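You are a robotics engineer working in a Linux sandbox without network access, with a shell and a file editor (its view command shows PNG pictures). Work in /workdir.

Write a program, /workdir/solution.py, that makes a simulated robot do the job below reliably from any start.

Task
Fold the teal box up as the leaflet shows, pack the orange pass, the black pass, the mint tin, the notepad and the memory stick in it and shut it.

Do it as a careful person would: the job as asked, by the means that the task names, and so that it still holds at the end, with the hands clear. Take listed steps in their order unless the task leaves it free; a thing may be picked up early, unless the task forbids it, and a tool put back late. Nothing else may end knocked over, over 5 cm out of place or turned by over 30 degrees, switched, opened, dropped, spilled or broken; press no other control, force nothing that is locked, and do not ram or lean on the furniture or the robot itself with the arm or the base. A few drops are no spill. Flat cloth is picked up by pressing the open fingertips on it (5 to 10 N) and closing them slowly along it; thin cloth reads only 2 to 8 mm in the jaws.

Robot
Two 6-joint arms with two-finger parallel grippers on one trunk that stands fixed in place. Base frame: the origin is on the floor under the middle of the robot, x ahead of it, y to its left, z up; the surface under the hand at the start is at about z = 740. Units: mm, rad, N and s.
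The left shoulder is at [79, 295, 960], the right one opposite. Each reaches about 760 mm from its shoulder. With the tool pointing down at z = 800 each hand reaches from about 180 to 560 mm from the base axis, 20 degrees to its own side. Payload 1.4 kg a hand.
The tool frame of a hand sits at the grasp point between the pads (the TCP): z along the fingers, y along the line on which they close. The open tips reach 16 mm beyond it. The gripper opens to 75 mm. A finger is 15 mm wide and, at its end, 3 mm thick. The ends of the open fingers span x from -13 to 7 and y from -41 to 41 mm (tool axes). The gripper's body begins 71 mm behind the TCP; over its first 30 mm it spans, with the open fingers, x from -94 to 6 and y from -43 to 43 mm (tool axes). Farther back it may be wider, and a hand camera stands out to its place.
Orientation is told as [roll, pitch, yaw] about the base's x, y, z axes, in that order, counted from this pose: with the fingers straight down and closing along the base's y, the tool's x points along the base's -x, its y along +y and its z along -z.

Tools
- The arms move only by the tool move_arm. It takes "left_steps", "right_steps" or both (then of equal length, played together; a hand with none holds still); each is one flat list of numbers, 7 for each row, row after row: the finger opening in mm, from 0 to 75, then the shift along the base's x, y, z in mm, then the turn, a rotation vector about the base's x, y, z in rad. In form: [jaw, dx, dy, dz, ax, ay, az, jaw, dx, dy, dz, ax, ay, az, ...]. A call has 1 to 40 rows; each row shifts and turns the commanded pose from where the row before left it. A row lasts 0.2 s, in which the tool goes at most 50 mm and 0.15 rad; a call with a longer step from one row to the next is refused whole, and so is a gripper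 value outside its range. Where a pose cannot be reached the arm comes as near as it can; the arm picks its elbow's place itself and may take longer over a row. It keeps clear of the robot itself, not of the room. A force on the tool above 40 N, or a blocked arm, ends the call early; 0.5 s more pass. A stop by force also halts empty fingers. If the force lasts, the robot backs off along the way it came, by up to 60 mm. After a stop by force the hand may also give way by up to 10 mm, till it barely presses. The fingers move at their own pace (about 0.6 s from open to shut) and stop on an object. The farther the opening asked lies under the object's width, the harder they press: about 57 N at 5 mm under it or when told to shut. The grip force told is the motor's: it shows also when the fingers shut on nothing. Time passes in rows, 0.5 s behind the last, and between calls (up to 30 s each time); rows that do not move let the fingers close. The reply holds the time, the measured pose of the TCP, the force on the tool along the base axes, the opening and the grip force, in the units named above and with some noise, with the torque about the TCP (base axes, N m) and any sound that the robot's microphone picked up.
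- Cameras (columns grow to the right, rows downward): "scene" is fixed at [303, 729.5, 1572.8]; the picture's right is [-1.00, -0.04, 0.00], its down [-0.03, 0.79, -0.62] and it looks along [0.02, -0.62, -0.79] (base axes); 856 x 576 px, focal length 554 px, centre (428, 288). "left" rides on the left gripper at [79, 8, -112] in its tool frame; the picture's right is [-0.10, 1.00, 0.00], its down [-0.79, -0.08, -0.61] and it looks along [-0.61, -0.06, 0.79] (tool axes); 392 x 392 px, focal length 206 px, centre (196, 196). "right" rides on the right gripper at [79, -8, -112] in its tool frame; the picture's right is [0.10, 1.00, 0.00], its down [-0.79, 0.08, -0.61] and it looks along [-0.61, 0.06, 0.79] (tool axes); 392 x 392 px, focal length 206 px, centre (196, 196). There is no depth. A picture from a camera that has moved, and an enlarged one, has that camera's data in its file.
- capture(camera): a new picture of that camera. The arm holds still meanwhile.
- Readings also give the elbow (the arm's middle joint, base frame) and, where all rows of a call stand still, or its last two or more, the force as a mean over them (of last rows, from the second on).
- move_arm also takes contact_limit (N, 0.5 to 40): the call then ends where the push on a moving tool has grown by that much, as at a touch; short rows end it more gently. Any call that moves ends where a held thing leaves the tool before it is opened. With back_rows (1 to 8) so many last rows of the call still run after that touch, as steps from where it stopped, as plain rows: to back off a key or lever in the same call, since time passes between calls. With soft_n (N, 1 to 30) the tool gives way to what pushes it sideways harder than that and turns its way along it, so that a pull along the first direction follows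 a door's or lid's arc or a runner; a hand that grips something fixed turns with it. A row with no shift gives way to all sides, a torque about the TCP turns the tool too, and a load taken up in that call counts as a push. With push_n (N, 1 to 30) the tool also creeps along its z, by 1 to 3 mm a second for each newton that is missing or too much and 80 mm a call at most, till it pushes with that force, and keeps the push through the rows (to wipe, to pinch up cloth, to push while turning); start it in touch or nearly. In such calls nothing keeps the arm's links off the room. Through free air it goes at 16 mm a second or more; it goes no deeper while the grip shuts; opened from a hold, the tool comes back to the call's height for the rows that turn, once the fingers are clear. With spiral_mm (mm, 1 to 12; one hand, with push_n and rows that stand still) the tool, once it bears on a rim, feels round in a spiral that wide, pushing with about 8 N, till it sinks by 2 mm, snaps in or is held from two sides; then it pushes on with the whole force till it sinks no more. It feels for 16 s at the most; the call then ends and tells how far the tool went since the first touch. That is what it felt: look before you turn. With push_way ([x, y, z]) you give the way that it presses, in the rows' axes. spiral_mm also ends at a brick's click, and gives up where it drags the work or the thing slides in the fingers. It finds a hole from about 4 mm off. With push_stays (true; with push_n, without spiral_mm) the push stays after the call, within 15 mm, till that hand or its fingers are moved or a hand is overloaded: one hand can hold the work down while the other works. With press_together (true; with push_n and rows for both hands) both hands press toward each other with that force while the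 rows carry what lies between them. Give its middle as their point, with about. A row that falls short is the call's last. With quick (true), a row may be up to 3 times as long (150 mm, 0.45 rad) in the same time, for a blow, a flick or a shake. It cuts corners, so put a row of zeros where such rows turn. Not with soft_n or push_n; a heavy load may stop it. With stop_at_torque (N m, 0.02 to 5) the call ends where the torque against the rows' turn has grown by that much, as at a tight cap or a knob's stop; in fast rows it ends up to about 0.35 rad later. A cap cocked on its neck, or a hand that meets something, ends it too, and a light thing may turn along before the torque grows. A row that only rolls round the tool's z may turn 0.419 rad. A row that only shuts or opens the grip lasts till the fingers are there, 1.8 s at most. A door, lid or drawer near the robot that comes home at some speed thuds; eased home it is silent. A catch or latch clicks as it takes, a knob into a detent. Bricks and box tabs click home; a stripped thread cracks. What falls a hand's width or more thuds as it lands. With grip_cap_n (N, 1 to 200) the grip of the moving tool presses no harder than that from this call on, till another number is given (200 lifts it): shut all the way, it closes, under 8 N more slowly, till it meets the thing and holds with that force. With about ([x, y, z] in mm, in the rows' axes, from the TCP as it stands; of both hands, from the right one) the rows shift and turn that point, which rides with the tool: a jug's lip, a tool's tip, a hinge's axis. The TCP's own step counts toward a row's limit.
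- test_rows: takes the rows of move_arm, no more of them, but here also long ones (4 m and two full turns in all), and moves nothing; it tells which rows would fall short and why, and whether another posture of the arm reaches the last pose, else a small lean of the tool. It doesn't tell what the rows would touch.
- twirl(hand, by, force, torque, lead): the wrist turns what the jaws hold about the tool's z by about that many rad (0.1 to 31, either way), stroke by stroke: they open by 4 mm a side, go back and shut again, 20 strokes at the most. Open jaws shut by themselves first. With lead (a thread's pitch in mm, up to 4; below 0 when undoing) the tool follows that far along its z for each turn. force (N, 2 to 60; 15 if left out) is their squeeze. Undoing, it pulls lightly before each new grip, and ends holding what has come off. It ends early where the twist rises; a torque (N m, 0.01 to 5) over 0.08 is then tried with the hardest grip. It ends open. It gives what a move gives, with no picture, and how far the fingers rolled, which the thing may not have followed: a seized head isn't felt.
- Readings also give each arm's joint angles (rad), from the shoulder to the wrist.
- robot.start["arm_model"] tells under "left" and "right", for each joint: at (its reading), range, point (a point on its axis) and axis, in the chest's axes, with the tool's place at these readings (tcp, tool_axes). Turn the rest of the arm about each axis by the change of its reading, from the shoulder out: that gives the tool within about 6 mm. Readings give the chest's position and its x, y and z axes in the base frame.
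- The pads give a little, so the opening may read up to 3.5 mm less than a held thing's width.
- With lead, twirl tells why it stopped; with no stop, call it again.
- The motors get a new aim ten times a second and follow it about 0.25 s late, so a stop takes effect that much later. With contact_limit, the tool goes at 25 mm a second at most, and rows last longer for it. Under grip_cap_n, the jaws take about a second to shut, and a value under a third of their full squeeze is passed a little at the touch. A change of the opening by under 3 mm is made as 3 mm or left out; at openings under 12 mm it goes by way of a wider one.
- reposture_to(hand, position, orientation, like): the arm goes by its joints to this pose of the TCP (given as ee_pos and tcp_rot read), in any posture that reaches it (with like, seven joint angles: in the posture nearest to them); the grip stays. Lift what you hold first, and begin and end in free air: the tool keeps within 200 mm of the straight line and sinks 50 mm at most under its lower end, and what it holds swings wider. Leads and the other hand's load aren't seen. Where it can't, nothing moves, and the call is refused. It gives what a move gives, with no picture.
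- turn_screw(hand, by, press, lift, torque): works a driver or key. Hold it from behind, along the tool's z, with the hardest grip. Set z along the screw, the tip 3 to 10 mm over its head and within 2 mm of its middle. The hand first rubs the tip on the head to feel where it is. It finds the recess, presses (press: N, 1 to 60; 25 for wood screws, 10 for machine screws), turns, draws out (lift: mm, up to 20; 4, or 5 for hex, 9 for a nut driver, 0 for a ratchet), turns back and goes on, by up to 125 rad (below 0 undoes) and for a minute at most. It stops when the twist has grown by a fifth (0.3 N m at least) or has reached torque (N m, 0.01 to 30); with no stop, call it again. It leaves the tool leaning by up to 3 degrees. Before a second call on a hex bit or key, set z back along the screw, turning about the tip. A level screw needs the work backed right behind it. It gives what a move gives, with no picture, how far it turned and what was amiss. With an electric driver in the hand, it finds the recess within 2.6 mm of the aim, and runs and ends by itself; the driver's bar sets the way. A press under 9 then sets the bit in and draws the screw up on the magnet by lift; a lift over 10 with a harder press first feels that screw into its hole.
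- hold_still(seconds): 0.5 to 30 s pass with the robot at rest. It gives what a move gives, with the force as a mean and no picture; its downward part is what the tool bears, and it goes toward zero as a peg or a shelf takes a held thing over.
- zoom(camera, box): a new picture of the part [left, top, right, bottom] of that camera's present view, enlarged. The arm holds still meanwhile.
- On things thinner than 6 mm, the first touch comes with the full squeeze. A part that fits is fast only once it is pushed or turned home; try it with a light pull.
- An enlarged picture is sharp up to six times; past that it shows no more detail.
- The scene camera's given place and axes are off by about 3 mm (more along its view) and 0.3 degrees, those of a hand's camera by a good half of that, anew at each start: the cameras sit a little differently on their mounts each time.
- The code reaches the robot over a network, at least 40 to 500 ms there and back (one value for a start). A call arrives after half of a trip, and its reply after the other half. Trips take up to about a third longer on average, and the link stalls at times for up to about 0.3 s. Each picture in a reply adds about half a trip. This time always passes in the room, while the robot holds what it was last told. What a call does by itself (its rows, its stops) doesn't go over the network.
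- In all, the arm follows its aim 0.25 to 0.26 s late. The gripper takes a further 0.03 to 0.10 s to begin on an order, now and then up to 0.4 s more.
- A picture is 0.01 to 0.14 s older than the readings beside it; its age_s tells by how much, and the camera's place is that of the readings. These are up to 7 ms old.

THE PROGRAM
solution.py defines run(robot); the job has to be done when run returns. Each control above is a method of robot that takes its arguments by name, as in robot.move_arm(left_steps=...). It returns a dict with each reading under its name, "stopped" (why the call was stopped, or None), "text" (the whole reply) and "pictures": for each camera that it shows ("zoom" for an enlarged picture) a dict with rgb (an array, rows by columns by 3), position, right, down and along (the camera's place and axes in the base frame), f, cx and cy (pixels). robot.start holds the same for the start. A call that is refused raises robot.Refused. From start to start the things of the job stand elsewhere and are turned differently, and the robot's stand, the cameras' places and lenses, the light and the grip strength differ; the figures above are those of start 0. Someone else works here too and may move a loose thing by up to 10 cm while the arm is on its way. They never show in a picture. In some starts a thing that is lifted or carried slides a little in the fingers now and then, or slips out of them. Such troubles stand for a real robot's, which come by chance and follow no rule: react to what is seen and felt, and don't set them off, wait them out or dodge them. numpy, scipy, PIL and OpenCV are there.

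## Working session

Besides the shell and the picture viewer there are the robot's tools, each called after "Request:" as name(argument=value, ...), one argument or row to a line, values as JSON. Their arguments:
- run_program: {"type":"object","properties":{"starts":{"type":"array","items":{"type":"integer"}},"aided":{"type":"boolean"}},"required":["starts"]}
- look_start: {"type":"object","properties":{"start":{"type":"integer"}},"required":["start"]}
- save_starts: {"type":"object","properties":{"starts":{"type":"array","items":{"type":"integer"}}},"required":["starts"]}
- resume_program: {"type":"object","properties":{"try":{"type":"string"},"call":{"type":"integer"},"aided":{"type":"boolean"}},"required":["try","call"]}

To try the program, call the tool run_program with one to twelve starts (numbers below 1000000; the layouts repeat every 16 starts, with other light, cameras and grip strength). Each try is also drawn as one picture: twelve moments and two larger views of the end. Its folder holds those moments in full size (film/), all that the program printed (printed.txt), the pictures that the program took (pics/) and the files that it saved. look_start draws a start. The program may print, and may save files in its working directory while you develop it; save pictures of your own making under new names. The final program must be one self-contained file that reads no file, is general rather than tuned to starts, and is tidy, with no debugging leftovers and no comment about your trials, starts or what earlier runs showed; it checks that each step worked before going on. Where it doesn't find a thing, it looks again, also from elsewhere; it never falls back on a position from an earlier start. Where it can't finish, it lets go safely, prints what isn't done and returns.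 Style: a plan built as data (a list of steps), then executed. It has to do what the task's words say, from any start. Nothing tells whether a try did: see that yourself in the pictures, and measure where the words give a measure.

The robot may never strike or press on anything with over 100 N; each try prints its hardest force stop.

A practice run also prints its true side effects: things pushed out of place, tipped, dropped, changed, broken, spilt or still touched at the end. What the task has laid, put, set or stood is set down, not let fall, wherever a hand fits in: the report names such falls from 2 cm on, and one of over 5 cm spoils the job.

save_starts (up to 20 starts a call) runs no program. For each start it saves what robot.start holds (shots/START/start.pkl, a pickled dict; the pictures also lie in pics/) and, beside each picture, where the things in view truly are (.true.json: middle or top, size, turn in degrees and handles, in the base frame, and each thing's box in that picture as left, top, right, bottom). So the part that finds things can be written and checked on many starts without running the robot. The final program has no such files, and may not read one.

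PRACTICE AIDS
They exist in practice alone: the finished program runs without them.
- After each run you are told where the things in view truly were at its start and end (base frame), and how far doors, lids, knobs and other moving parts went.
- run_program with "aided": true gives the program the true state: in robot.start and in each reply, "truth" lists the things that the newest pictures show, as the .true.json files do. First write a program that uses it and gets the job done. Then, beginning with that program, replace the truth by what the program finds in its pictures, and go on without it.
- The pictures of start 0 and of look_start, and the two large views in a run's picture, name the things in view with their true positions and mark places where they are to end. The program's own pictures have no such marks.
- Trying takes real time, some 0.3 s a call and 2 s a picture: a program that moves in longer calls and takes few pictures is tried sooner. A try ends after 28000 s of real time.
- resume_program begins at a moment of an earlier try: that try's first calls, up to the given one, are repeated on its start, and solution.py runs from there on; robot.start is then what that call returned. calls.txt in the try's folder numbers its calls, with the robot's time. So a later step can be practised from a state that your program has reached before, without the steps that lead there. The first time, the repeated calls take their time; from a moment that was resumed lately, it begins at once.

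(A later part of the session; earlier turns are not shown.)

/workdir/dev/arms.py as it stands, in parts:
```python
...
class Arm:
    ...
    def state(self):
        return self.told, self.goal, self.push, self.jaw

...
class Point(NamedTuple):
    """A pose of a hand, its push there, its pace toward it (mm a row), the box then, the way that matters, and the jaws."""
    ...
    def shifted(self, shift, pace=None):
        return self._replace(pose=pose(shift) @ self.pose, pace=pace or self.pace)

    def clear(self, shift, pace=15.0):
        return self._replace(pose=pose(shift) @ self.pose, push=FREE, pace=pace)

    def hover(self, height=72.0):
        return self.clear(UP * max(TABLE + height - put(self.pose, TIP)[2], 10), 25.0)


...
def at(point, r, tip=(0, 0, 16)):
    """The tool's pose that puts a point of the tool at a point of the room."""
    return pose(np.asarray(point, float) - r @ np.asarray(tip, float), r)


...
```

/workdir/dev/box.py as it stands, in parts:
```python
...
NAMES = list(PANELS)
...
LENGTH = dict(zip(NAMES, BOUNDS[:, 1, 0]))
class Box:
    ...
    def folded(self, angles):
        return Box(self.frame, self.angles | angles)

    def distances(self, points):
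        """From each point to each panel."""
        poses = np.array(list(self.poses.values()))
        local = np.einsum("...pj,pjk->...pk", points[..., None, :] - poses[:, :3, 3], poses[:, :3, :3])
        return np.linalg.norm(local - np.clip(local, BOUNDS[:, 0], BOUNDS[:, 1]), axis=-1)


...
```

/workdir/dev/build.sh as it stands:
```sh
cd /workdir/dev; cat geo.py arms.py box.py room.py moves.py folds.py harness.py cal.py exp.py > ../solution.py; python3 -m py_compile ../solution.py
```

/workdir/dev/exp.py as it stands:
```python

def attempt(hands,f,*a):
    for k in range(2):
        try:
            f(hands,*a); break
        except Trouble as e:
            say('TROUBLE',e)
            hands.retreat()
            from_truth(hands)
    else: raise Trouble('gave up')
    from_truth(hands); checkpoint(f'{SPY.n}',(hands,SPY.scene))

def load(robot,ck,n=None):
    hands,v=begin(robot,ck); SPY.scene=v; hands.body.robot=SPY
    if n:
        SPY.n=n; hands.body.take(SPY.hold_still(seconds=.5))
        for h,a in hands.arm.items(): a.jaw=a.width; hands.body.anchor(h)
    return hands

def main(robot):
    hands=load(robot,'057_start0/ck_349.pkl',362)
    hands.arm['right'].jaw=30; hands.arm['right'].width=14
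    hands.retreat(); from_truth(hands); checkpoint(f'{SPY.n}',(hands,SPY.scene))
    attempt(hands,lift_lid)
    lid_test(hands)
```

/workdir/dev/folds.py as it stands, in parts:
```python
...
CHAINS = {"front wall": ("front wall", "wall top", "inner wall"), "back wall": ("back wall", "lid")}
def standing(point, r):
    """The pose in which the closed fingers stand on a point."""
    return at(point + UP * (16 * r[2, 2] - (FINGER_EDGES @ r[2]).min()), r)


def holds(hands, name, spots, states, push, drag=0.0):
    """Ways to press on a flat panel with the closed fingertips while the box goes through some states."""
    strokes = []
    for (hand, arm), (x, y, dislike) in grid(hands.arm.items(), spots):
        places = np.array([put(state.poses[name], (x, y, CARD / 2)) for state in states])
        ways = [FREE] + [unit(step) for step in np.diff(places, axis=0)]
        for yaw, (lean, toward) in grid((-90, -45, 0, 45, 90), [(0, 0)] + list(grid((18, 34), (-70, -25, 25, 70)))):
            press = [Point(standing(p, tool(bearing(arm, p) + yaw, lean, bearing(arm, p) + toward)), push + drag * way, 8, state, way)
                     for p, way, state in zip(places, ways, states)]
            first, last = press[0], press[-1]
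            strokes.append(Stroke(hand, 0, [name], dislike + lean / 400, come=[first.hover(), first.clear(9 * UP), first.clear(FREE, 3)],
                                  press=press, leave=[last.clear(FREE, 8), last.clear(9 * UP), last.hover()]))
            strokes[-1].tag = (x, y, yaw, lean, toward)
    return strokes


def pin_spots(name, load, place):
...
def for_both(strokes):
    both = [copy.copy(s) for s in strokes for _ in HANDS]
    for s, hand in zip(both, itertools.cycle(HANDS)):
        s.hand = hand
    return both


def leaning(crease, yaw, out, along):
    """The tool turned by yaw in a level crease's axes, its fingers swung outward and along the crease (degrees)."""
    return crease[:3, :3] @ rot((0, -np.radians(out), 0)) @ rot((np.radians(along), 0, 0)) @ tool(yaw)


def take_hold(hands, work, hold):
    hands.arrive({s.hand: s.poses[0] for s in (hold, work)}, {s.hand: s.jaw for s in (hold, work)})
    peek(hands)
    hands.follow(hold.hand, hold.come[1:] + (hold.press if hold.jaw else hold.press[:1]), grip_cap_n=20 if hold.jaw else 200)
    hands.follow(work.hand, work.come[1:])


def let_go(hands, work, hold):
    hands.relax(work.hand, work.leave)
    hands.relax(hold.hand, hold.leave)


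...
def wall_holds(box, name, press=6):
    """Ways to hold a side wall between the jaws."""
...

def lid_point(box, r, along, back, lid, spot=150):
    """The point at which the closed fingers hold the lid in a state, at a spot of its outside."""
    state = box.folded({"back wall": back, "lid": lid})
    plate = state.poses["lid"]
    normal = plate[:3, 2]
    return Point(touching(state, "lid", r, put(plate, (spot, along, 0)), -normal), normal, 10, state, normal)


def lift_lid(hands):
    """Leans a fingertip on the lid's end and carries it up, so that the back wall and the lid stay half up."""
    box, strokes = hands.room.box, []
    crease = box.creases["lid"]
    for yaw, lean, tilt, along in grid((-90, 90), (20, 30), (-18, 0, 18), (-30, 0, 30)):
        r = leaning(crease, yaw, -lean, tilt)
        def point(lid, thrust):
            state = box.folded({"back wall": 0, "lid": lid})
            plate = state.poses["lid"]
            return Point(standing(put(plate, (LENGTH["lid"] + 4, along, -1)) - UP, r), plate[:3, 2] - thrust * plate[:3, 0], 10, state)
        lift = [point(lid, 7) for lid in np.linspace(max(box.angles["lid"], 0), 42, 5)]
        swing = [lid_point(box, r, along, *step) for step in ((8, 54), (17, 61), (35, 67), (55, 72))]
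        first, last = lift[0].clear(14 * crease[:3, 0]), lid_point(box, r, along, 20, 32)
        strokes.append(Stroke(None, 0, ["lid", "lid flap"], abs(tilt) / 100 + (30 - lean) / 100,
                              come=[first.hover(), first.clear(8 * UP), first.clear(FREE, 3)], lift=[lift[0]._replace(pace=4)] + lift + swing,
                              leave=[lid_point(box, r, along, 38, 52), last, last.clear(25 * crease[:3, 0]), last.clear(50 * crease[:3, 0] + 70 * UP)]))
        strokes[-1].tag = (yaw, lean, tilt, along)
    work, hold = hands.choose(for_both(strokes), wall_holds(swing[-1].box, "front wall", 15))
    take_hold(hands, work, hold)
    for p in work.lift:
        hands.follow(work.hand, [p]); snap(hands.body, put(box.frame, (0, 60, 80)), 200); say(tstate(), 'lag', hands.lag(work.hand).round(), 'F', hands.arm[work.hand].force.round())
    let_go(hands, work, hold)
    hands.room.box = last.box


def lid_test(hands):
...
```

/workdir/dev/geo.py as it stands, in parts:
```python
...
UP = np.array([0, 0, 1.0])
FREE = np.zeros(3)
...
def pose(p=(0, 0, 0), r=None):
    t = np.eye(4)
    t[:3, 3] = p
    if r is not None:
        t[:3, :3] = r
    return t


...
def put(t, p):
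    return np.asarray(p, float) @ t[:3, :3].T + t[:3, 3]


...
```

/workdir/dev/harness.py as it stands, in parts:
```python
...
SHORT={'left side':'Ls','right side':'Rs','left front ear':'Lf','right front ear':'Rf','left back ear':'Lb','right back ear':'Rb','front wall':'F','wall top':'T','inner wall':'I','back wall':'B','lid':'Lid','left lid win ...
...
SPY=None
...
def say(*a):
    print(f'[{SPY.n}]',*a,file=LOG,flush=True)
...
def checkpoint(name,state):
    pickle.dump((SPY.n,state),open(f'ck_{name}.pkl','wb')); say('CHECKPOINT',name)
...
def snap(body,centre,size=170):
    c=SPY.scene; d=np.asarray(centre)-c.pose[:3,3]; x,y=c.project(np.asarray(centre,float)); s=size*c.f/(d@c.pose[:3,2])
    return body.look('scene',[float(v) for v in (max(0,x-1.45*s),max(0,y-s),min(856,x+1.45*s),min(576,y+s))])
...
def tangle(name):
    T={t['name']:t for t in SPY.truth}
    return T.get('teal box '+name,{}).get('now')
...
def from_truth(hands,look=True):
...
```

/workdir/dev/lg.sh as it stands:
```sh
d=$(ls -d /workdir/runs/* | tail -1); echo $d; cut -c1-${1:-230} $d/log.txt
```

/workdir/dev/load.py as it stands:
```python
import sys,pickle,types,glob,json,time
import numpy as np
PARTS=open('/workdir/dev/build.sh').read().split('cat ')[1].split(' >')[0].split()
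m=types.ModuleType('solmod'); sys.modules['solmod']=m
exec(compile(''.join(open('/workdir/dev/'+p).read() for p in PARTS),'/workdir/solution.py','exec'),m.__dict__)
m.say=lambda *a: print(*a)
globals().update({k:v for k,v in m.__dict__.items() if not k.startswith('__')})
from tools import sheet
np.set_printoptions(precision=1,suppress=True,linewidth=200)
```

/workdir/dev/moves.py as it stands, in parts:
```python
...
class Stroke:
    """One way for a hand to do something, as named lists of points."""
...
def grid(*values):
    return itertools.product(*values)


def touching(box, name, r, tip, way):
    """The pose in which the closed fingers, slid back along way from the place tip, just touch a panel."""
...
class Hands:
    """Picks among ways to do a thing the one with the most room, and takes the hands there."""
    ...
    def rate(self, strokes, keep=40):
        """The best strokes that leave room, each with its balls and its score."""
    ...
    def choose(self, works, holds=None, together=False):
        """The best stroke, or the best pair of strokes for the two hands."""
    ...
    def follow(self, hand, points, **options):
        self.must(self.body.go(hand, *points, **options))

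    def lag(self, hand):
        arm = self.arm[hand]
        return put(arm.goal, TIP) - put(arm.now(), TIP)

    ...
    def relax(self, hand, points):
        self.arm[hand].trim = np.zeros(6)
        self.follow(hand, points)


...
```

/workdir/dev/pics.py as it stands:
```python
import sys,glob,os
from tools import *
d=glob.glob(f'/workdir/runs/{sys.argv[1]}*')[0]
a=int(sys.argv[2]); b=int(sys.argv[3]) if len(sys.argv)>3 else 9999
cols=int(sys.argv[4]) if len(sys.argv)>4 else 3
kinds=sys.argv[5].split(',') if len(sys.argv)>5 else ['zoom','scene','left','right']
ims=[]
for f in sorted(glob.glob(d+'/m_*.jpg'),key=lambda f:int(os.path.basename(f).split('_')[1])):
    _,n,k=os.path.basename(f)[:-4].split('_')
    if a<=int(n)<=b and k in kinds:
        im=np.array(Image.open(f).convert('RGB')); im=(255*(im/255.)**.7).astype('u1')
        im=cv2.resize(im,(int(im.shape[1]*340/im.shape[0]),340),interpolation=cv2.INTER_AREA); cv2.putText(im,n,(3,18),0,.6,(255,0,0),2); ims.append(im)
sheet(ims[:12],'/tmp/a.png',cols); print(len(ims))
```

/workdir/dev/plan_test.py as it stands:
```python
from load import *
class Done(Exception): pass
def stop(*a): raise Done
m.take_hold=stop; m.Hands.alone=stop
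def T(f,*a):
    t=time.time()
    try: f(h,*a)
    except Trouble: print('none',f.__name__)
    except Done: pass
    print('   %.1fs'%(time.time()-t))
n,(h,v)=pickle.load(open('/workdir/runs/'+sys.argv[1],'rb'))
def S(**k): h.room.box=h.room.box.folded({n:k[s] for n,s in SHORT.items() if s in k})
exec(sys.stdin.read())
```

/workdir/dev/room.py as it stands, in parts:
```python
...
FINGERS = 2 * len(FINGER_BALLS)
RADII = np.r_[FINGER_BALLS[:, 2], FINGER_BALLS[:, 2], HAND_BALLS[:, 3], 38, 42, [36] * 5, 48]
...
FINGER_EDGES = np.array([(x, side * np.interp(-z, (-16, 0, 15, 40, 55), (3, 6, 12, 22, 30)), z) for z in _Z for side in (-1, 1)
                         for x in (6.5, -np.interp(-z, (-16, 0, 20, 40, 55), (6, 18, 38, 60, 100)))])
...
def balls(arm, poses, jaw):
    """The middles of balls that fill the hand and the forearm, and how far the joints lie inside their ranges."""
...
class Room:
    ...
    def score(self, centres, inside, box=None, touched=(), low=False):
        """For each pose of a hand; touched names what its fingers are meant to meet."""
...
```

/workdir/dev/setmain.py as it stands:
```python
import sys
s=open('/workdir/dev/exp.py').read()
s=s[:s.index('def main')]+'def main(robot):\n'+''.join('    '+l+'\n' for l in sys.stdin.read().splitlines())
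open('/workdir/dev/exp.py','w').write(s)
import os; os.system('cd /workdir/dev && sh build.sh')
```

Request:
resume_program(
  try="061_start0",
  call=362,
  aided=true,
)

```text
start 0: the program ran to its end; ended at 1096 s after 84 calls; force stops 1, the hardest at 40 N; side effects: none; picture: runs/062_start0/film.png
truly, at the start (base frame, mm): teal box middle [365.0, -128.0, 741.0], turned -2.0 degrees; orange pass middle [271.0, -389.0, 748.0], turned -129.0 degrees; teal box inside top [365.0, -126.0, 743.0], turned -2.0 degrees; black pass middle [449.0, -418.0, 748.0], turned 164.0 degrees; mint tin middle [298.0, 353.0, 749.0], turned -4.0 degrees; notepad middle [403.0, 476.0, 749.0], turned -64.0 degrees; memory stick middle [384.0, 349.0, 749.0], turned 103.0 degrees; teal box lid flap middle [379.0, 212.0, 741.0], turned to 0.0 degrees (shut 90.0, open 0.0); teal box lid middle [374.0, 104.0, 741.0], turned to 0.0 degrees (shut 90.0, open 0.0); teal box right lid wing middle [497.0, 102.0, 741.0], turned to 0.0 degrees (shut 90.0, open 0.0); teal box left lid wing middle [252.0, 112.0, 741.0], turned to 0.0 degrees (shut 90.0, open 0.0); teal box left side middle [232.0, -122.0, 741.0], turned to 0.0 degrees (shut 90.0, open 0.0); teal box left back ear middle [237.0, -5.0, 741.0], turned to 0.0 degrees (shut 90.0, open 0.0); teal box back wall middle [370.0, -9.0, 741.0], turned to -0.0 degrees (shut 90.0, open 0.0); teal box left front ear middle [227.0, -239.0, 741.0], turned to -0.0 degrees (shut 90.0, open 0.0); teal box right back ear middle [502.0, -16.0, 741.0], turned to 0.0 degrees (shut 90.0, open 0.0)
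truly, at the end (base frame, mm): teal box middle [384.0, -96.0, 742.0], turned 1.0 degrees; orange pass middle [271.0, -389.0, 748.0], turned -129.0 degrees; teal box inside top [384.0, -94.0, 743.0], turned 1.0 degrees; black pass middle [449.0, -418.0, 748.0], turned 164.0 degrees; mint tin middle [298.0, 353.0, 749.0], turned -4.0 degrees; notepad middle [403.0, 476.0, 749.0], turned -64.0 degrees; memory stick middle [384.0, 349.0, 749.0], turned 103.0 degrees; teal box inner wall middle [386.0, -181.0, 770.0], turned to 101.8 degrees (shut 90.0, open 0.0); teal box left side middle [277.0, -98.0, 768.0], turned to 88.8 degrees (shut 90.0, open 0.0); teal box front wall middle [386.0, -188.0, 768.0], turned to 89.6 degrees (shut 90.0, open 0.0); teal box left front ear middle [308.0, -186.0, 769.0], turned to 89.6 degrees (shut 90.0, open 0.0); teal box wall top middle [386.0, -185.0, 795.0], turned to 77.2 degrees (shut 90.0, open 0.0); teal box left back ear middle [305.0, -10.0, 769.0], turned to 90.6 degrees (shut 90.0, open 0.0); teal box right front ear middle [463.0, -183.0, 769.0], turned to 89.6 degrees (shut 90.0, open 0.0); teal box right side middle [491.0, -94.0, 768.0], turned to 88.8 degrees (shut 90.0, open 0.0); teal box back wall middle [382.0, 22.0, 741.0], turned to -0.0 degrees (shut 90.0, open 0.0)
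truly, parts that move: teal box lid flap turns from 90 (shut) to 0 (open) degrees: 0 at the start, 0 to 108.7 on the way, 86.7 at the end; teal box lid turns from 90 (shut) to 0 (open) degrees: 0 at the start, 0 to 0 on the way, 0 at the end; teal box right lid wing turns from 90 (shut) to 0 (open) degrees: 0 at the start, 0 to 84.6 on the way, 84.6 at the end; teal box left lid wing turns from 90 (shut) to 0 (open) degrees: 0 at the start, 0 to 86.8 on the way, 86.8 at the end; teal box left side turns from 90 (shut) to 0 (open) degrees: 0 at the start, 0 to 88.8 on the way, 88.8 at the end; teal box left back ear turns from 90 (shut) to 0 (open) degrees: 0 at the start, 0 to 90.6 on the way, 90.6 at the end; teal box back wall turns from 90 (shut) to 0 (open) degrees: -0 at the start, -0 to 0.3 on the way, -0 at the end; teal box left front ear turns from 90 (shut) to 0 (open) degrees: -0 at the start, -0 to 89.8 on the way, 89.6 at the end
```

```bash
sh /workdir/dev/lg.sh 170
```

```text
/workdir/runs/062_start0
[372] TRUTH box [384.0, -96.0, 742.0] y1 t0 Ls89 Rs89 Lf90 Lb91 Rb89 F90 T80 I100 B0
[372] CHECKPOINT 372
[372] choose 0.44 left [-90  30   0 -30] 1.00 right [ 90   0 -25] 0.44
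[372] route 0.15
[380] box [384.0, -100.0, 741.0] y1 t0 Ls89 Lf90 Rf90 F90 T80 I101 Lid-0 Rw85 Fl104 lag [ 2.  6. -4.] F [2. 8. 0.]
[382] box [384.0, -100.0, 741.0] y1 t0 Ls89 Lf90 Rf90 F90 T80 I101 Lid-0 Rw85 Fl104 lag [ 2.  6. -4.] F [ 1.  8. -1.]
[384] box [384.0, -100.0, 742.0] y1 t0 Ls89 Lf90 Rf90 F90 T80 I101 Lid0 Rw85 Fl109 lag [ 3. 13. -3.] F [-1.  2. -2.]
[386] box [384.0, -100.0, 742.0] y1 t0 Ls89 Lf90 Rf90 F90 T80 I101 Lid0 Rw85 Fl87 lag [ 3. 19. -2.] F [ 2.  1. -1.]
[388] box [384.0, -100.0, 742.0] y1 t0 Ls89 Lf90 Rf90 F90 T80 I101 Lid0 Rw85 Fl87 lag [ 3. 17.  0.] F [-1. -0. -2.]
[390] box [384.0, -100.0, 742.0] y1 t0 Ls89 Lf90 Rf90 F90 T80 I101 Lid0 Rw85 Fl87 lag [ 3. 15.  4.] F [-0. -0. -1.]
[392] box [384.0, -100.0, 742.0] y1 t0 Ls89 Rs89 Lf90 Rf90 F90 T80 I101 Lid0 Rw85 lag [-3.  5. -3.] F [ 3. -0. -1.]
[394] box [384.0, -100.0, 742.0] y1 t0 Ls89 Rs89 Lf90 Rf90 Lb91 F90 T80 I101 Rw85 lag [-0.  3. -2.] F [-3.  1.  0.]
[396] box [384.0, -100.0, 742.0] y1 t0 Ls89 Rs89 Lf90 Rf90 Lb91 Rb89 F90 T80 I101 lag [ 1.  4. -0.] F [-3.  2. -2.]
[398] box [384.0, -100.0, 742.0] y1 t0 Ls89 Rs89 Lf90 Rf90 Lb91 Rb89 F90 T80 I101 lag [0. 2. 3.] F [-9.  6. -2.]
[403] TRUTH box [384.0, -100.0, 742.0] y1 t0 Ls89 Rs89 Lf90 Lb91 Rb89 F90 T78 I101 Fl87
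[403] CHECKPOINT 403
[403] choose 0.62 left [-90  30   0  20] 1.00 right [90  0  0] 0.62
[411] box [384.0, -96.0, 741.0] y1 t0 Ls89 Rs89 Lf90 Rf90 F90 T78 I102 Lid0 Fl87 lag [1. 2. 1.] F [-1.  1. -0.] 
[413] box [384.0, -96.0, 741.0] y1 t0 Ls89 Rs89 Lf90 Lb91 Rb89 F90 T78 I102 B-0 lag [ 1.  5. -1.] F [-4.  2. -2.] 
[415] box [384.0, -96.0, 741.0] y1 t0 Ls89 Rs89 Lf90 Rf90 Lb91 Rb89 F90 T78 I102 lag [0. 4. 2.] F [-3.  3. -0.] 
[419] TRUTH box [384.0, -96.0, 742.0] y1 t0 Ls89 Lf90 Rf90 Lb91 Rb89 F90 T77 I102 B-0
[419] CHECKPOINT 419
[422] box [384.0, -96.0, 742.0] y1 t0 Ls89 Rs89 Lf90 Rf90 Lb91 Rb89 F90 T77 I102 lag [2. 1. 4.] F [-3.  4. -0.] 
[425] box [384.0, -96.0, 742.0] y1 t0 Ls89 Rs89 Lf90 Rf90 Lb91 Rb89 F90 T77 I102 lag [1. 1. 3.] F [-7.  7. -1.] 
[428] box [384.0, -96.0, 742.0] y1 t0 Ls89 Rs89 Lf90 Rf90 Lb91 Rb89 F90 T77 I102 lag [ 2. -0.  4.] F [-2.  2.  0.] 
[431] box [384.0, -96.0, 742.0] y1 t0 Ls89 Rs89 Lf90 Rf90 Lb91 Rb89 F90 T77 I102 lag [ 2. -0.  6.] F [-3.  3. -0.] 
[434] box [384.0, -96.0, 742.0] y1 t0 Ls89 Rs89 Lf90 Rf90 Lb91 Rb89 F90 T77 I102 lag [1. 0. 3.] F [ 1. -1.  1.] 
[437] box [384.0, -96.0, 742.0] y1 t0 Ls89 Rs89 Lf90 Rf90 Lb91 Rb89 F90 T77 I102 lag [ 1. -1.  5.] F [-5.  6.  0.] 
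[440] box [384.0, -96.0, 742.0] y1 t0 Ls89 Rs89 Lf90 Rf90 Lb91 Rb89 F90 T77 I102 lag [ 2. -3.  7.] F [-6.  7.  1.] 
[443] box [384.0, -96.0, 742.0] y1 t0 Ls89 Rs89 Lf90 Rf90 Lb91 Rb89 F90 T77 I102 lag [ 5. -9. 19.] F [ 3. -2.  1.] 
[446] box [384.0, -96.0, 742.0] y1 t0 Ls89 Rs89 Lf90 Rf90 Lb91 F90 T77 I102 B-0 lag [ 13. -23.  40.] F [ 5. -4. -2.] 
```

```bash
cd /workdir/runs; for r in 048 049 050 051 052; do echo $r; grep -o "^\[[0-9]*\].* T[0-9]* I[0-9]*" ${r}_start0/log.txt | sed 's/box.*t[0-9]* //' | sed -n '1p;$p'; done; cd ../dev; python - <<'E'
import pickle
for run in ('052_start0','062_start0'):
    L=pickle.load(open(f'/workdir/runs/{run}/calls.pkl','rb'))
    last=None
    for n,name,kw,r in L:
        T={t['name']:t for t in r.get('truth',[])}
        g=lambda k:T.get('teal box '+k,{}).get('now')
        if g('wall top') and g('wall top')!=last: print(n,r.get('clock'),g('front wall'),g('wall top'),g('inner wall'),r.get('right_grip_force')); last=g('wall top')
E
python pics.py 062 376 386 3
```

```text
048
[402] TRUTH Ls91 Rs91 Lf90 Lb82 Rb84 F90 T82 I98
[450] Ls90 Rs91 Lb82 Rb84 F90 T82 I98
049
[410] Ls91 Lf90 Lb82 F90 T82 I98
[420] TRUTH Ls89 Lf90 Rf90 Lb83 F90 T82 I98
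050
[409] Ls91 Rs91 Lf90 Lb82 F90 T82 I98
[423] TRUTH Ls90 Rs91 Lf90 Lb83 Rb84 F90 T82 I98
051
[409] TRUTH Ls91 Rs91 Lf90 Lb82 Rb84 F90 T82 I98
[416] TRUTH Ls91 Lf90 Rf90 Lb82 Rb84 F90 T82 I98
052
[410] Ls91 Rs91 Rf90 F90 T82 I98
[476] Ls90 Rs91 Lb82 Rb84 F90 T82 I98
403 1068.0 89.5 81.6 97.6 0.0
407 1076.4 89.6 82.0 98.4 20.4
427 1096.2 90.4 82.1 98.4 21.1
430 1106.1 89.5 81.6 97.5 0.2
438 1114.2 89.6 81.8 98.6 34.9
446 1128.5 89.5 81.5 97.7 0.1
363 1012.3 89.6 79.5 99.6 0.1
377 1031.5 89.7 79.6 100.8 36.2
400 1060.9 89.6 78.4 100.6 0.0
408 1069.1 89.9 78.3 102.1 17.7
416 1082.7 89.6 77.2 101.8 0.0
5
```

View /tmp/a.png

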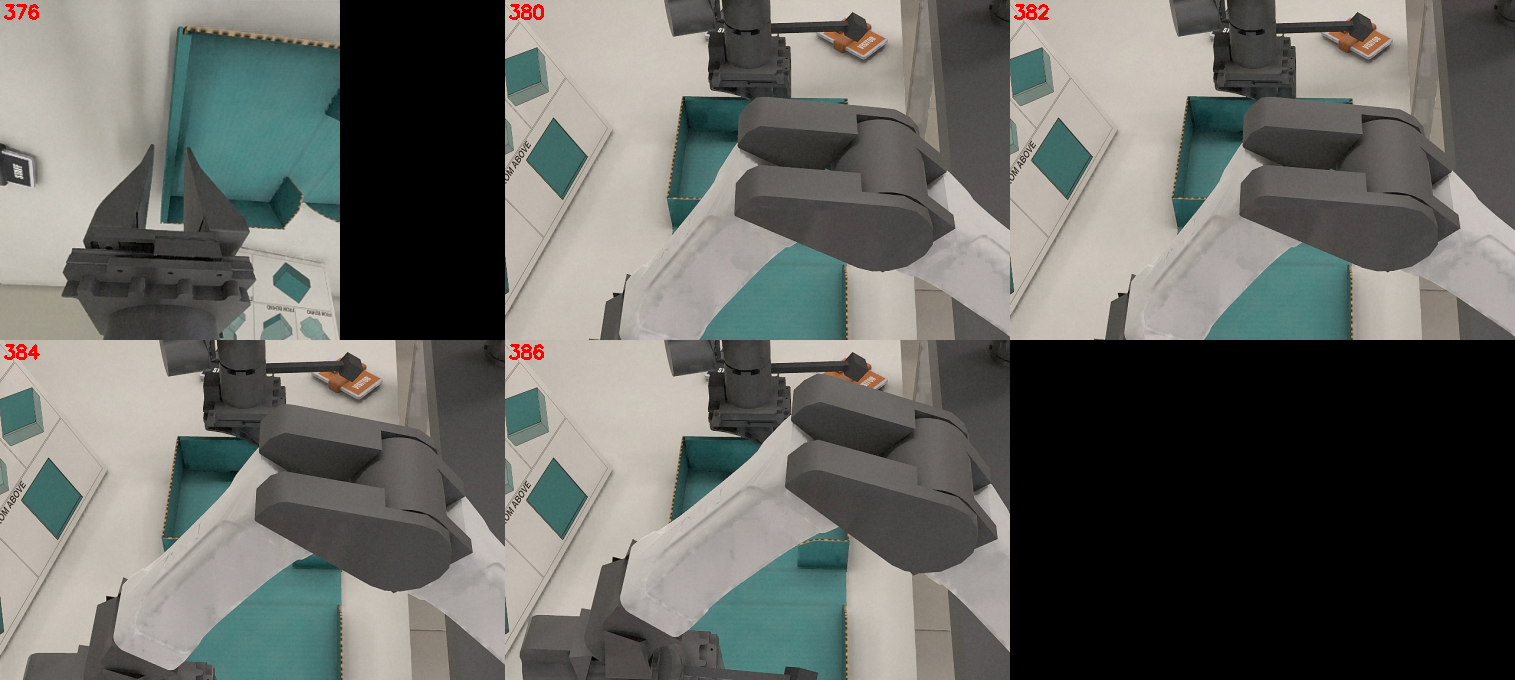

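```bash
cd /workdir/dev
python - <<'E'
s=open('folds.py').read()
s=s.replace('''    return at(point + UP * (16 * r[2, 2] - (FINGER_EDGES @ r[2]).min()), r)
''','''    return at(point + UP * (16 * r[2, 2] - (FINGER_EDGES @ r[2]).min()), r)


def tiptoe(point, r):
    """The pose in which the lowest edge of the closed fingers stands on a point."""
    heights = FINGER_EDGES @ r[2]
    return at(point, r, np.average(FINGER_EDGES, 0, np.exp(2 * (heights.min() - heights))))


def top_holds(hands, state, press=20):
    """Ways to hold the box down by the top of its front wall."""
    strokes, crease = [], state.creases["front wall"]
    for yaw, lean, along in grid(range(0, 360, 45), (0, 14, 26), (-55, 0, 55)):
        point = Point(tiptoe(put(crease, (-3.6, along, 55.5)), leaning(crease, yaw, -lean, 0)), -press * UP, 8, state)
        strokes.append(Stroke(None, 0, CHAINS["front wall"], lean / 300, come=[point.hover(100), point.clear(9 * UP), point.clear(FREE, 3)], press=[point],
                              leave=[point.clear(FREE, 8), point.clear(9 * UP), point.hover(100)]))
        strokes[-1].tag = (yaw, lean, along)
    return for_both(strokes)
''')
s=s.replace('''wall_holds(swing[-1].box, "front wall", 15)''','top_holds(hands, swing[-1].box)')
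s=s.replace('''lift=[lift[0]._replace(pace=4)] + lift + swing''','''lift=[first._replace(push=-5 * UP, pace=4), lift[0]._replace(push=lift[0].push - 6 * UP, pace=4)] + lift[1:] + swing''')
s=s.replace("grid((-90, 90), (20, 30), (-18, 0, 18), (-30, 0, 30)):\n        r = leaning(crease, yaw, -lean, tilt)\n        def point","grid((-90, 90), (22, 30), (-18, 0, 18), (-30, 0, 30)):\n        r = leaning(crease, yaw, -lean, tilt)\n        def point").replace("(30 - lean) / 100","(lean - 22) / 100")
open('folds.py','w').write(s)
E
python plan_test.py 062_start0/ck_372.pkl <<'E'
T(lift_lid)
S(B=20,Lid=32)
T(lid_test)
E
python setmain.py <<'E'
hands=load(robot,'062_start0/ck_372.pkl')
attempt(hands,lift_lid)
assert tangle('lid')!=0
lid_test(hands)
E
```

```text
choose 0.95 left [-90  22   0   0] 1.00 right [45 14  0] 1.00
   0.6s
choose 0.95 left [-90  30   0  20] 1.00 right [ 0 14  0] 1.00
   0.3s
```

Request:
resume_program(
  try="062_start0",
  call=372,
  aided=true,
)

```text
start 0: the program ran to its end; ended at 1095 s after 74 calls; force stops 1, the hardest at 40 N; side effects: none; picture: runs/063_start0/film.png
truly, at the start (base frame, mm): teal box middle [365.0, -128.0, 741.0], turned -2.0 degrees; orange pass middle [271.0, -389.0, 748.0], turned -129.0 degrees; teal box inside top [365.0, -126.0, 743.0], turned -2.0 degrees; black pass middle [449.0, -418.0, 748.0], turned 164.0 degrees; mint tin middle [298.0, 353.0, 749.0], turned -4.0 degrees; notepad middle [403.0, 476.0, 749.0], turned -64.0 degrees; memory stick middle [384.0, 349.0, 749.0], turned 103.0 degrees; teal box lid flap middle [379.0, 212.0, 741.0], turned to 0.0 degrees (shut 90.0, open 0.0); teal box lid middle [374.0, 104.0, 741.0], turned to 0.0 degrees (shut 90.0, open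 0.0); teal box right lid wing middle [497.0, 102.0, 741.0], turned to 0.0 degrees (shut 90.0, open 0.0); teal box left lid wing middle [252.0, 112.0, 741.0], turned to 0.0 degrees (shut 90.0, open 0.0); teal box left side middle [232.0, -122.0, 741.0], turned to 0.0 degrees (shut 90.0, open 0.0); teal box left back ear middle [237.0, -5.0, 741.0], turned to 0.0 degrees (shut 90.0, open 0.0); teal box back wall middle [370.0, -9.0, 741.0], turned to -0.0 degrees (shut 90.0, open 0.0); teal box left front ear middle [227.0, -239.0, 741.0], turned to -0.0 degrees (shut 90.0, open 0.0); teal box right back ear middle [502.0, -16.0, 741.0], turned to 0.0 degrees (shut 90.0, open 0.0)
truly, at the end (base frame, mm): teal box middle [384.0, -96.0, 742.0], turned 1.0 degrees; orange pass middle [271.0, -389.0, 748.0], turned -129.0 degrees; teal box inside top [384.0, -94.0, 743.0], turned 1.0 degrees; black pass middle [449.0, -418.0, 748.0], turned 164.0 degrees; mint tin middle [298.0, 353.0, 749.0], turned -4.0 degrees; notepad middle [403.0, 476.0, 749.0], turned -64.0 degrees; memory stick middle [384.0, 349.0, 749.0], turned 103.0 degrees; teal box inner wall middle [385.0, -181.0, 769.0], turned to 95.8 degrees (shut 90.0, open 0.0); teal box front wall middle [386.0, -188.0, 768.0], turned to 89.5 degrees (shut 90.0, open 0.0); teal box wall top middle [385.0, -184.0, 795.0], turned to 83.4 degrees (shut 90.0, open 0.0); teal box left front ear middle [308.0, -185.0, 769.0], turned to 89.6 degrees (shut 90.0, open 0.0); teal box left side middle [277.0, -98.0, 768.0], turned to 89.0 degrees (shut 90.0, open 0.0); teal box right front ear middle [463.0, -183.0, 769.0], turned to 89.6 degrees (shut 90.0, open 0.0); teal box right side middle [491.0, -94.0, 768.0], turned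 to 89.0 degrees (shut 90.0, open 0.0); teal box left back ear middle [305.0, -9.0, 769.0], turned to 90.6 degrees (shut 90.0, open 0.0); teal box right back ear middle [460.0, -6.0, 769.0], turned to 89.1 degrees (shut 90.0, open 0.0)
truly, parts that move: teal box lid flap turns from 90 (shut) to 0 (open) degrees: 0 at the start, 0 to 86.4 on the way, 81.5 at the end; teal box lid turns from 90 (shut) to 0 (open) degrees: 0 at the start, 0 to 88.7 on the way, 80.9 at the end; teal box right lid wing turns from 90 (shut) to 0 (open) degrees: 0 at the start, 0 to 84.6 on the way, 84.6 at the end; teal box left lid wing turns from 90 (shut) to 0 (open) degrees: 0 at the start, 0 to 86.8 on the way, 86.8 at the end; teal box left side turns from 90 (shut) to 0 (open) degrees: 0 at the start, 0 to 89 on the way, 89 at the end; teal box left back ear turns from 90 (shut) to 0 (open) degrees: 0 at the start, 0 to 90.6 on the way, 90.6 at the end; teal box back wall turns from 90 (shut) to 0 (open) degrees: -0 at the start, -0 to -0 on the way, -0 at the end; teal box left front ear turns from 90 (shut) to 0 (open) degrees: -0 at the start, -0 to 90.2 on the way, 89.6 at the end
```

```bash
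sh /workdir/dev/lg.sh 170 | sed 's/box .384.0, //; s/Ls89 //; s/Rs89 //; s/[LR]f90 //g'
```

```text
/workdir/runs/063_start0
[372] choose 0.95 left [-90  22   0   0] 1.00 right [45 14  0] 1.00
[372] route 0.15
[380] -96.0, 741.0] y1 t0 F90 T80 I100 Lid-0 Lw87 Fl86 lag [ 2.  1. -1.] F [-1.  1.  7.]
[382] -97.0, 741.0] y1 t0 F90 T80 I99 Lid-0 Lw87 Rw85 Fl86 lag [ 1.  2. -1.] F [3. 7. 6.]
[384] -97.0, 741.0] y1 t0 F90 T80 I99 Lid5 Lw87 Rw85 Fl86 lag [ 1.  1. -1.] F [-0.  6. -1.]
[386] -97.0, 741.0] y1 t0 F90 T80 I99 Lid9 Lw87 Rw85 Fl86 lag [ 1. -1.  2.] F [-1.  6. -1.]
[388] -97.0, 741.0] y1 t0 F90 T80 I99 Lid15 Lw87 Rw85 Fl86 lag [ 2. -4.  4.] F [-1.  7.  0.]
[390] -97.0, 741.0] y1 t0 F90 T80 I99 Lid28 Lw87 Rw85 Fl86 lag [ 1. -7.  5.] F [-1.  5.  1.]
[392] -97.0, 741.0] y1 t0 F90 T80 I99 Lid55 Lw87 Rw85 Fl86 lag [  2. -17.  -6.] F [1. 7. 6.]
[394] -97.0, 741.0] y1 t0 F90 T80 I99 Lid78 Lw87 Rw85 Fl86 lag [ 1. -4. -6.] F [-5.  3.  1.]
[396] -97.0, 741.0] y1 t0 F90 T80 I99 Lid89 Lw87 Rw85 Fl86 lag [ 0.  0. -1.] F [-4.  4. -1.]
[398] -97.0, 742.0] y1 t0 Lb91 Rb89 F90 T80 I99 lag [0. 4. 1.] F [-7.  7. -2.]
[403] TRUTH -96.0, 742.0] y1 t0 F90 T80 I99 Lid30 Rw85 Fl82
[403] CHECKPOINT 403
[403] choose 0.76 left [-90  30   0   0] 0.81 right [ 0 14  0] 1.00
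[411] -96.0, 741.0] y1 t0 F90 T82 I97 Lid30 Lw87 Fl82 lag [ 0.  2. -1.] F [ 4.  1. -2.] 
[413] -96.0, 741.0] y1 t0 F90 T83 I96 Lid81 Lw87 Fl82 lag [-0.  1.  2.] F [-3.  1. -0.] 
[415] -96.0, 742.0] y1 t0 Lb91 Rb89 F90 T83 I96 lag [-1.  2.  2.] F [-7.  6. -2.] 
[419] TRUTH -96.0, 742.0] y1 t0 Lb91 Rb89 F90 T83 I96 B-0
[419] CHECKPOINT 419
[422] -96.0, 742.0] y1 t0 Lb91 Rb89 F90 T83 I96 lag [1. 2. 3.] F [-2.  2. -1.] 
[425] -96.0, 742.0] y1 t0 Lb91 Rb89 F90 T83 I96 lag [1. 0. 4.] F [-3.  2.  1.] 
[428] -96.0, 742.0] y1 t0 Lb91 Rb89 F90 T83 I96 lag [-1. -1.  4.] F [-4.  3. -0.] 
[431] -96.0, 742.0] y1 t0 Lb91 Rb89 F90 T83 I96 lag [ 0. -1.  4.] F [ 5. -2.  0.] 
[434] -96.0, 742.0] y1 t0 Lb91 Rb89 F90 T83 I96 lag [0. 0. 3.] F [-6.  6.  1.] 
[437] -96.0, 742.0] y1 t0 Lb91 Rb89 F90 T83 I96 B-0 lag [ 0. -2.  6.] F [-5.  4.  1.] 
[440] -96.0, 742.0] y1 t0 Lb91 Rb89 F90 T83 I96 B-0 lag [ 2. -2.  8.] F [-7.  6. -0.] 
[443] -96.0, 742.0] y1 t0 Lb91 Rb89 F90 T83 I96 B-0 lag [ 5. -9. 23.] F [-5.  4.  0.] 
[446] -96.0, 742.0] y1 t0 Lb91 Rb89 F90 T83 I96 lag [ 10. -21.  40.] F [ 2. -1.  0.] 
```

```bash
cd /workdir/dev; python pics.py 063 388 419 4 zoom
```

```text
11
```

View /tmp/a.png

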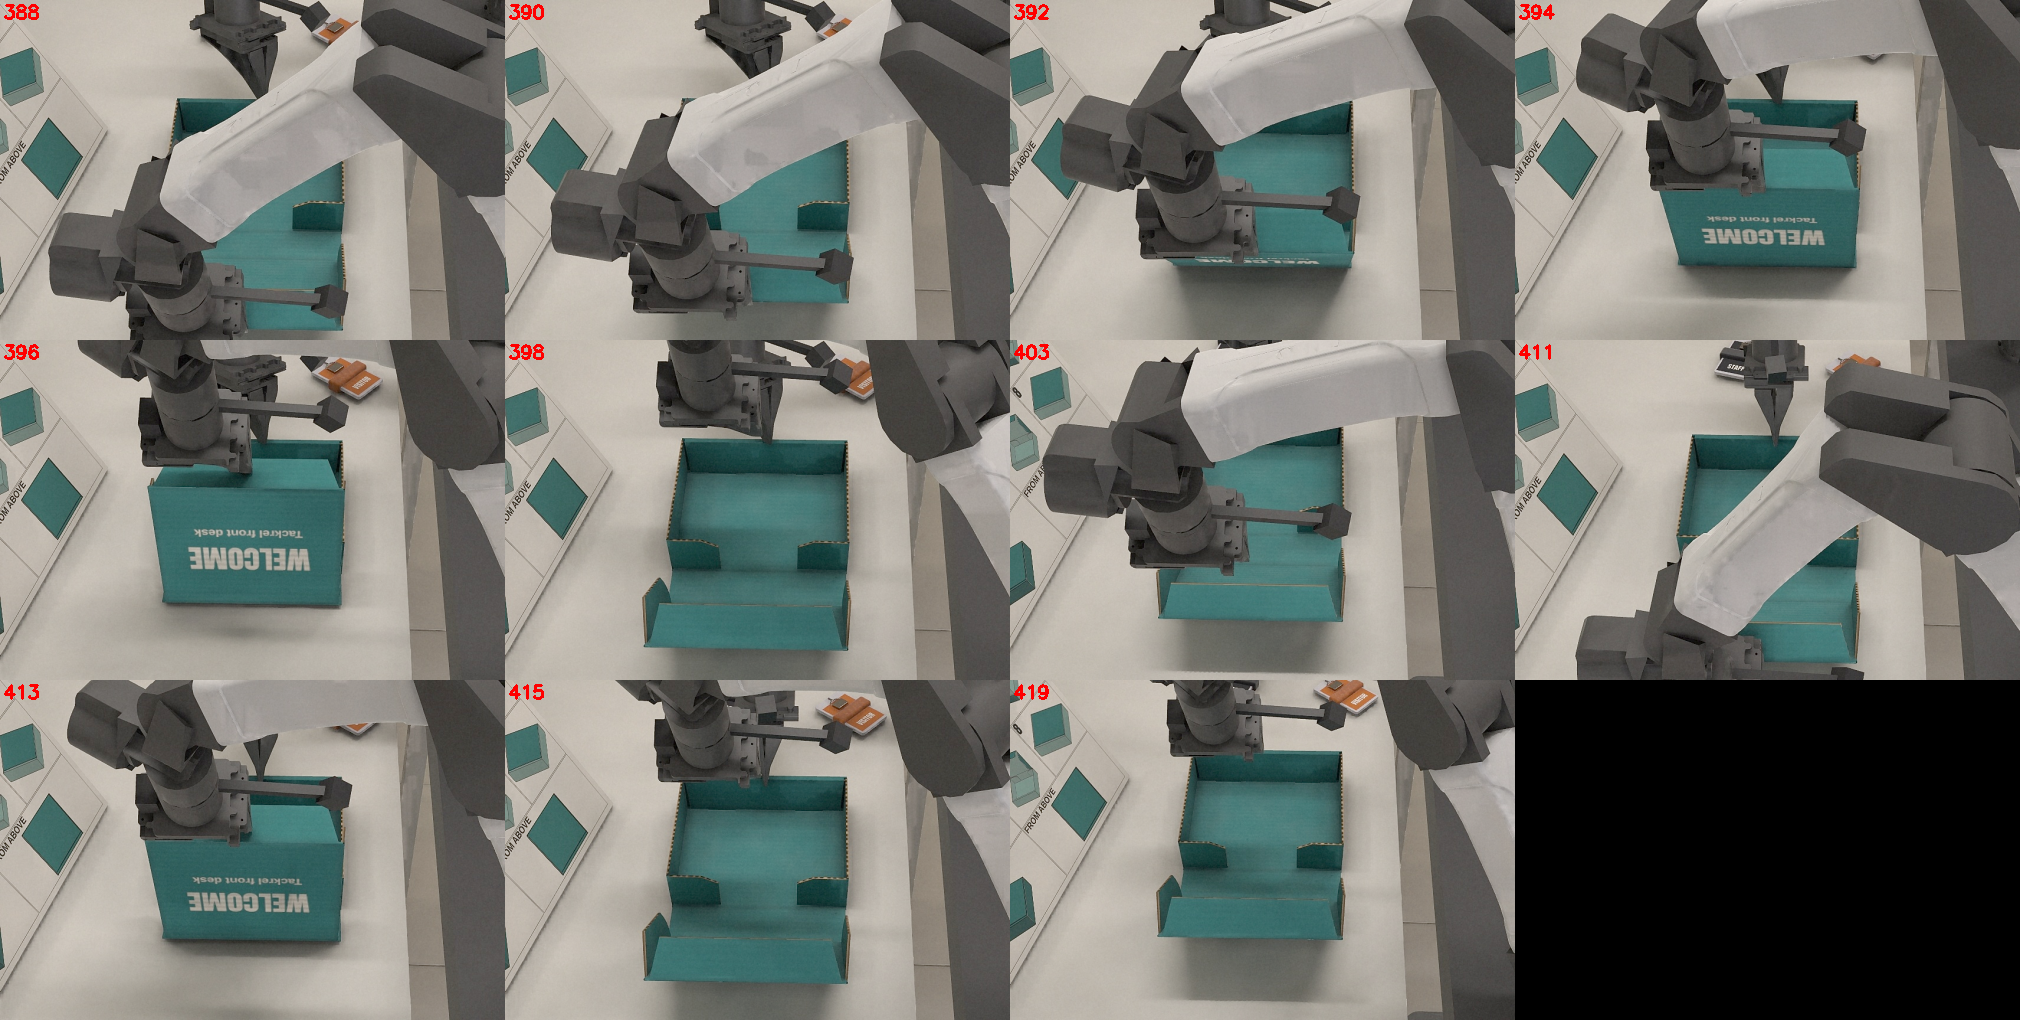

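```bash
cd /workdir/dev
python - <<'E'
s=open('folds.py').read()
a=s.index('def lift_lid')
s=s[:a]+'''def raise_back(hands):
    """Takes the lid by a wing and draws it up, and the back wall with it."""
    box, strokes = hands.room.box, []
    crease = box.creases["back wall"]
    for wing, last in grid(("left lid wing", "right lid wing"), (12, 24)):
        def point(back, lid, pull):
            state = box.folded({"back wall": back, "lid": lid})
            r = leaning(crease, 180, np.interp(back + lid, (0, 80), (-15, last)), 0)
            spot = put(state.poses[wing], (30, 8 if "left" in wing else -8, 0))
            return Point(at(spot, r, (0, 0, 6)), state.poses["lid"][:3, :3] @ (pull, 0, 2 * (pull > 0)), 8, state, None, 1)
        start = point(box.angles["back wall"], box.angles["lid"], 0)
        first, end = start._replace(jaw=28), point(30, 0, 0)
        lift = [point(back, 0, 2) for back in (15, 30, 45, 60, 75)]
        away = end._replace(jaw=28)
        strokes.append(Stroke(None, 28, [wing], (24 - last) / 100, come=[first.clear(-60 * first.pose[:3, 2]), first], grip=[start] * 5, lift=lift,
                              lower=[point(60, 0, 0), point(45, 0, 0), end], leave=[away] * 4 + [away.clear(-70 * away.pose[:3, 2])]))
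        strokes[-1].tag = (wing[0] == "l", last)
    work, hold = hands.choose(for_both(strokes), top_holds(hands, lift[-1].box))
    take_hold(hands, work, hold)
    hands.follow(work.hand, work.grip, grip_cap_n=20)
    for p in work.lift + work.lower:
        hands.follow(work.hand, [p]); snap(hands.body, put(box.frame, (0, 60, 80)), 200); say(lstate(), 'lag', hands.lag(work.hand).round(), 'F', hands.arm[work.hand].force.round(), hands.arm[work.hand].width)
    let_go(hands, work, hold)
    hands.room.box = end.box


def lid_test(hands):
    box = hands.room.box
    crease, strokes = box.creases["back wall"], []
    for yaw, lean, tilt, along in grid((-90, 90), (30,), (-18, 0, 18), (-20, 0, 20)):
        r = leaning(crease, yaw, -lean, tilt)
        swing = [lid_point(box, r, along, *step, 140) for step in ((box.angles["back wall"], box.angles["lid"]), (38, 8), (52, 16), (66, 24), (78, 34), (86, 42))]
        shut = [lid_point(box, r, along, *step, 140) for step in ((88, 55), (89, 65), (90, 72), (90, 77), (90, 82), (90, 87), (90, 91))]
        first = swing[0].clear(20 * crease[:3, 0])
        strokes.append(Stroke(None, 0, ["lid", "lid flap"], abs(tilt) / 100, come=[first.clear(30 * crease[:3, 0] + 90 * UP), first], swing=swing))
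        strokes[-1].tag = (yaw, lean, tilt, along); strokes[-1].shut = shut
    work, hold = hands.choose(for_both(strokes), top_holds(hands, swing[-1].box))
    take_hold(hands, work, hold)
    def rep():
        say(lstate(), 'lag', hands.lag(work.hand).round(), 'F', hands.arm[work.hand].force.round(), hands.body.heard)
    for point in work.swing:
        hands.follow(work.hand, [point]); snap(hands.body, put(box.frame, (0, 60, 80)), 200); rep()
    hands.relax(hold.hand, hold.leave + [hold.leave[-1].shifted(130 * -crease[:3, 0])])
    from_truth(hands)
    checkpoint(f'{SPY.n}', (hands, SPY.scene))
    for point in work.shut:
        hands.follow(work.hand, [point]); snap(hands.body, put(box.frame, (0, 0, 40)), 150); rep()
'''
open('folds.py','w').write(s)
s=open('harness.py').read()
s+='''def lstate():
    T={t['name']:t for t in SPY.truth}; b=T.get('teal box'); l=T.get('teal box lid')
    return (f"{b['centre']} y{b['yaw']:.0f} t{b['tilt']} " if b else '')+(f"B~{np.degrees(np.arcsin(np.clip((l['pivot'][2]-741.5)/52.8,-1,1))):.0f} " if l else '')+' '.join(f"{SHORT[n]}{T['teal box '+n]['now']:.0f}" for n in ('back wall','lid','left lid wing','right lid wing','lid flap','wall top') if 'teal box '+n in T)
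'''
open('harness.py','w').write(s)
E
python plan_test.py 062_start0/ck_372.pkl <<'E'
T(raise_back)
S(B=25,Lid=0)
T(lid_test)
E
python setmain.py <<'E'
hands=load(robot,'062_start0/ck_372.pkl')
attempt(hands,raise_back)
lid_test(hands)
E
```

```text
choose 0.6 left [ 1 12] 0.72 right [90  0  0] 1.00
   0.3s
none lid_test
   0.3s
```

```bash
cd /workdir/dev; cat >> plan_test.py <<'E'
E
python - <<'E'
s=open('/workdir/dev/plan_test.py').read()
s=s.replace("exec(sys.stdin.read())",'''def why(n=3,which=0):
    def ch(self,works,holds=None,together=False):
        L=[works,holds][which]
        for s in L: s.score=-9; self.rate([s])
        for s in sorted(L,key=lambda s:-s.score)[:n]:
            print(s.hand,getattr(s,'tag',''),round(s.score,2))
            for k,p in enumerate(s.points):
                c,i=balls(self.arm[s.hand],p.pose,p.jaw or s.jaw); self.room.score(c,i,p.box,s.touched,True)
                if min(self.room.terms)<0.3:
                    g=(p.box or self.room.box).distances(c)-RADII[:,None]
                    for nm in s.touched:
                        if nm in NAMES: g[:FINGERS,NAMES.index(nm)]=99
                    a,b=np.unravel_index(g.argmin(),g.shape)
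                    print('   ',k,np.round(self.room.terms,2).tolist(), p.pose[:3,3].round(),'ball',a-FINGERS,NAMES[b])
        raise Done
    m.Hands.choose=ch
exec(sys.stdin.read())''')
open('/workdir/dev/plan_test.py','w').write(s)
E
python plan_test.py 062_start0/ck_372.pkl <<'E'
S(B=25,Lid=0)
why(2)
T(lid_test)
E
```

```text
left (-90, 30, 0, 0) -0.7
    2 [3.19, 4.56, 3.12, -0.7, 5.13, 7.18] [380. 200. 792.] ball 4 lid flap
left (-90, 30, 0, 20) -0.7
    2 [3.34, 3.77, 3.06, -0.7, 5.13, 8.03] [360. 199. 792.] ball 4 lid flap
   0.1s
```

```bash
cd /workdir/dev; python - <<'E'
s=open('folds.py').read()
a=s.index('def lid_point'); b=s.index('def raise_back')
s=s[:a]+'''def lid_point(box, r, along, back, lid, down=28):
    """The point at which the closed fingers hold the lid in a state, their tips some way under its end."""
    state = box.folded({"back wall": back, "lid": lid})
    plate = state.poses["lid"]
    normal = plate[:3, 2]
    if back + lid < 90:
        tip, way = put(plate, (LENGTH["lid"], along, 0)) - down * UP, state.frame[:3, 1]
    else:
        tip, way = put(plate, (LENGTH["lid"] - down, along, 0)), -normal
    return Point(touching(state, "lid", r, tip, way), normal, 10, state, normal)


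'''+s[b:]
s=s.replace("*step, 140)","*step)")
open('folds.py','w').write(s)
E
sh build.sh; python plan_test.py 062_start0/ck_372.pkl <<'E'
S(B=25,Lid=0)
T(lid_test)
S(B=15,Lid=0)
T(lid_test)
E
```

```text
choose 0.91 left [-90  30   0 -20] 1.00 right [ 0 26  0] 1.00
   0.3s
choose 0.91 left [-90  30   0 -20] 1.00 right [ 0 26  0] 1.00
   0.3s
```

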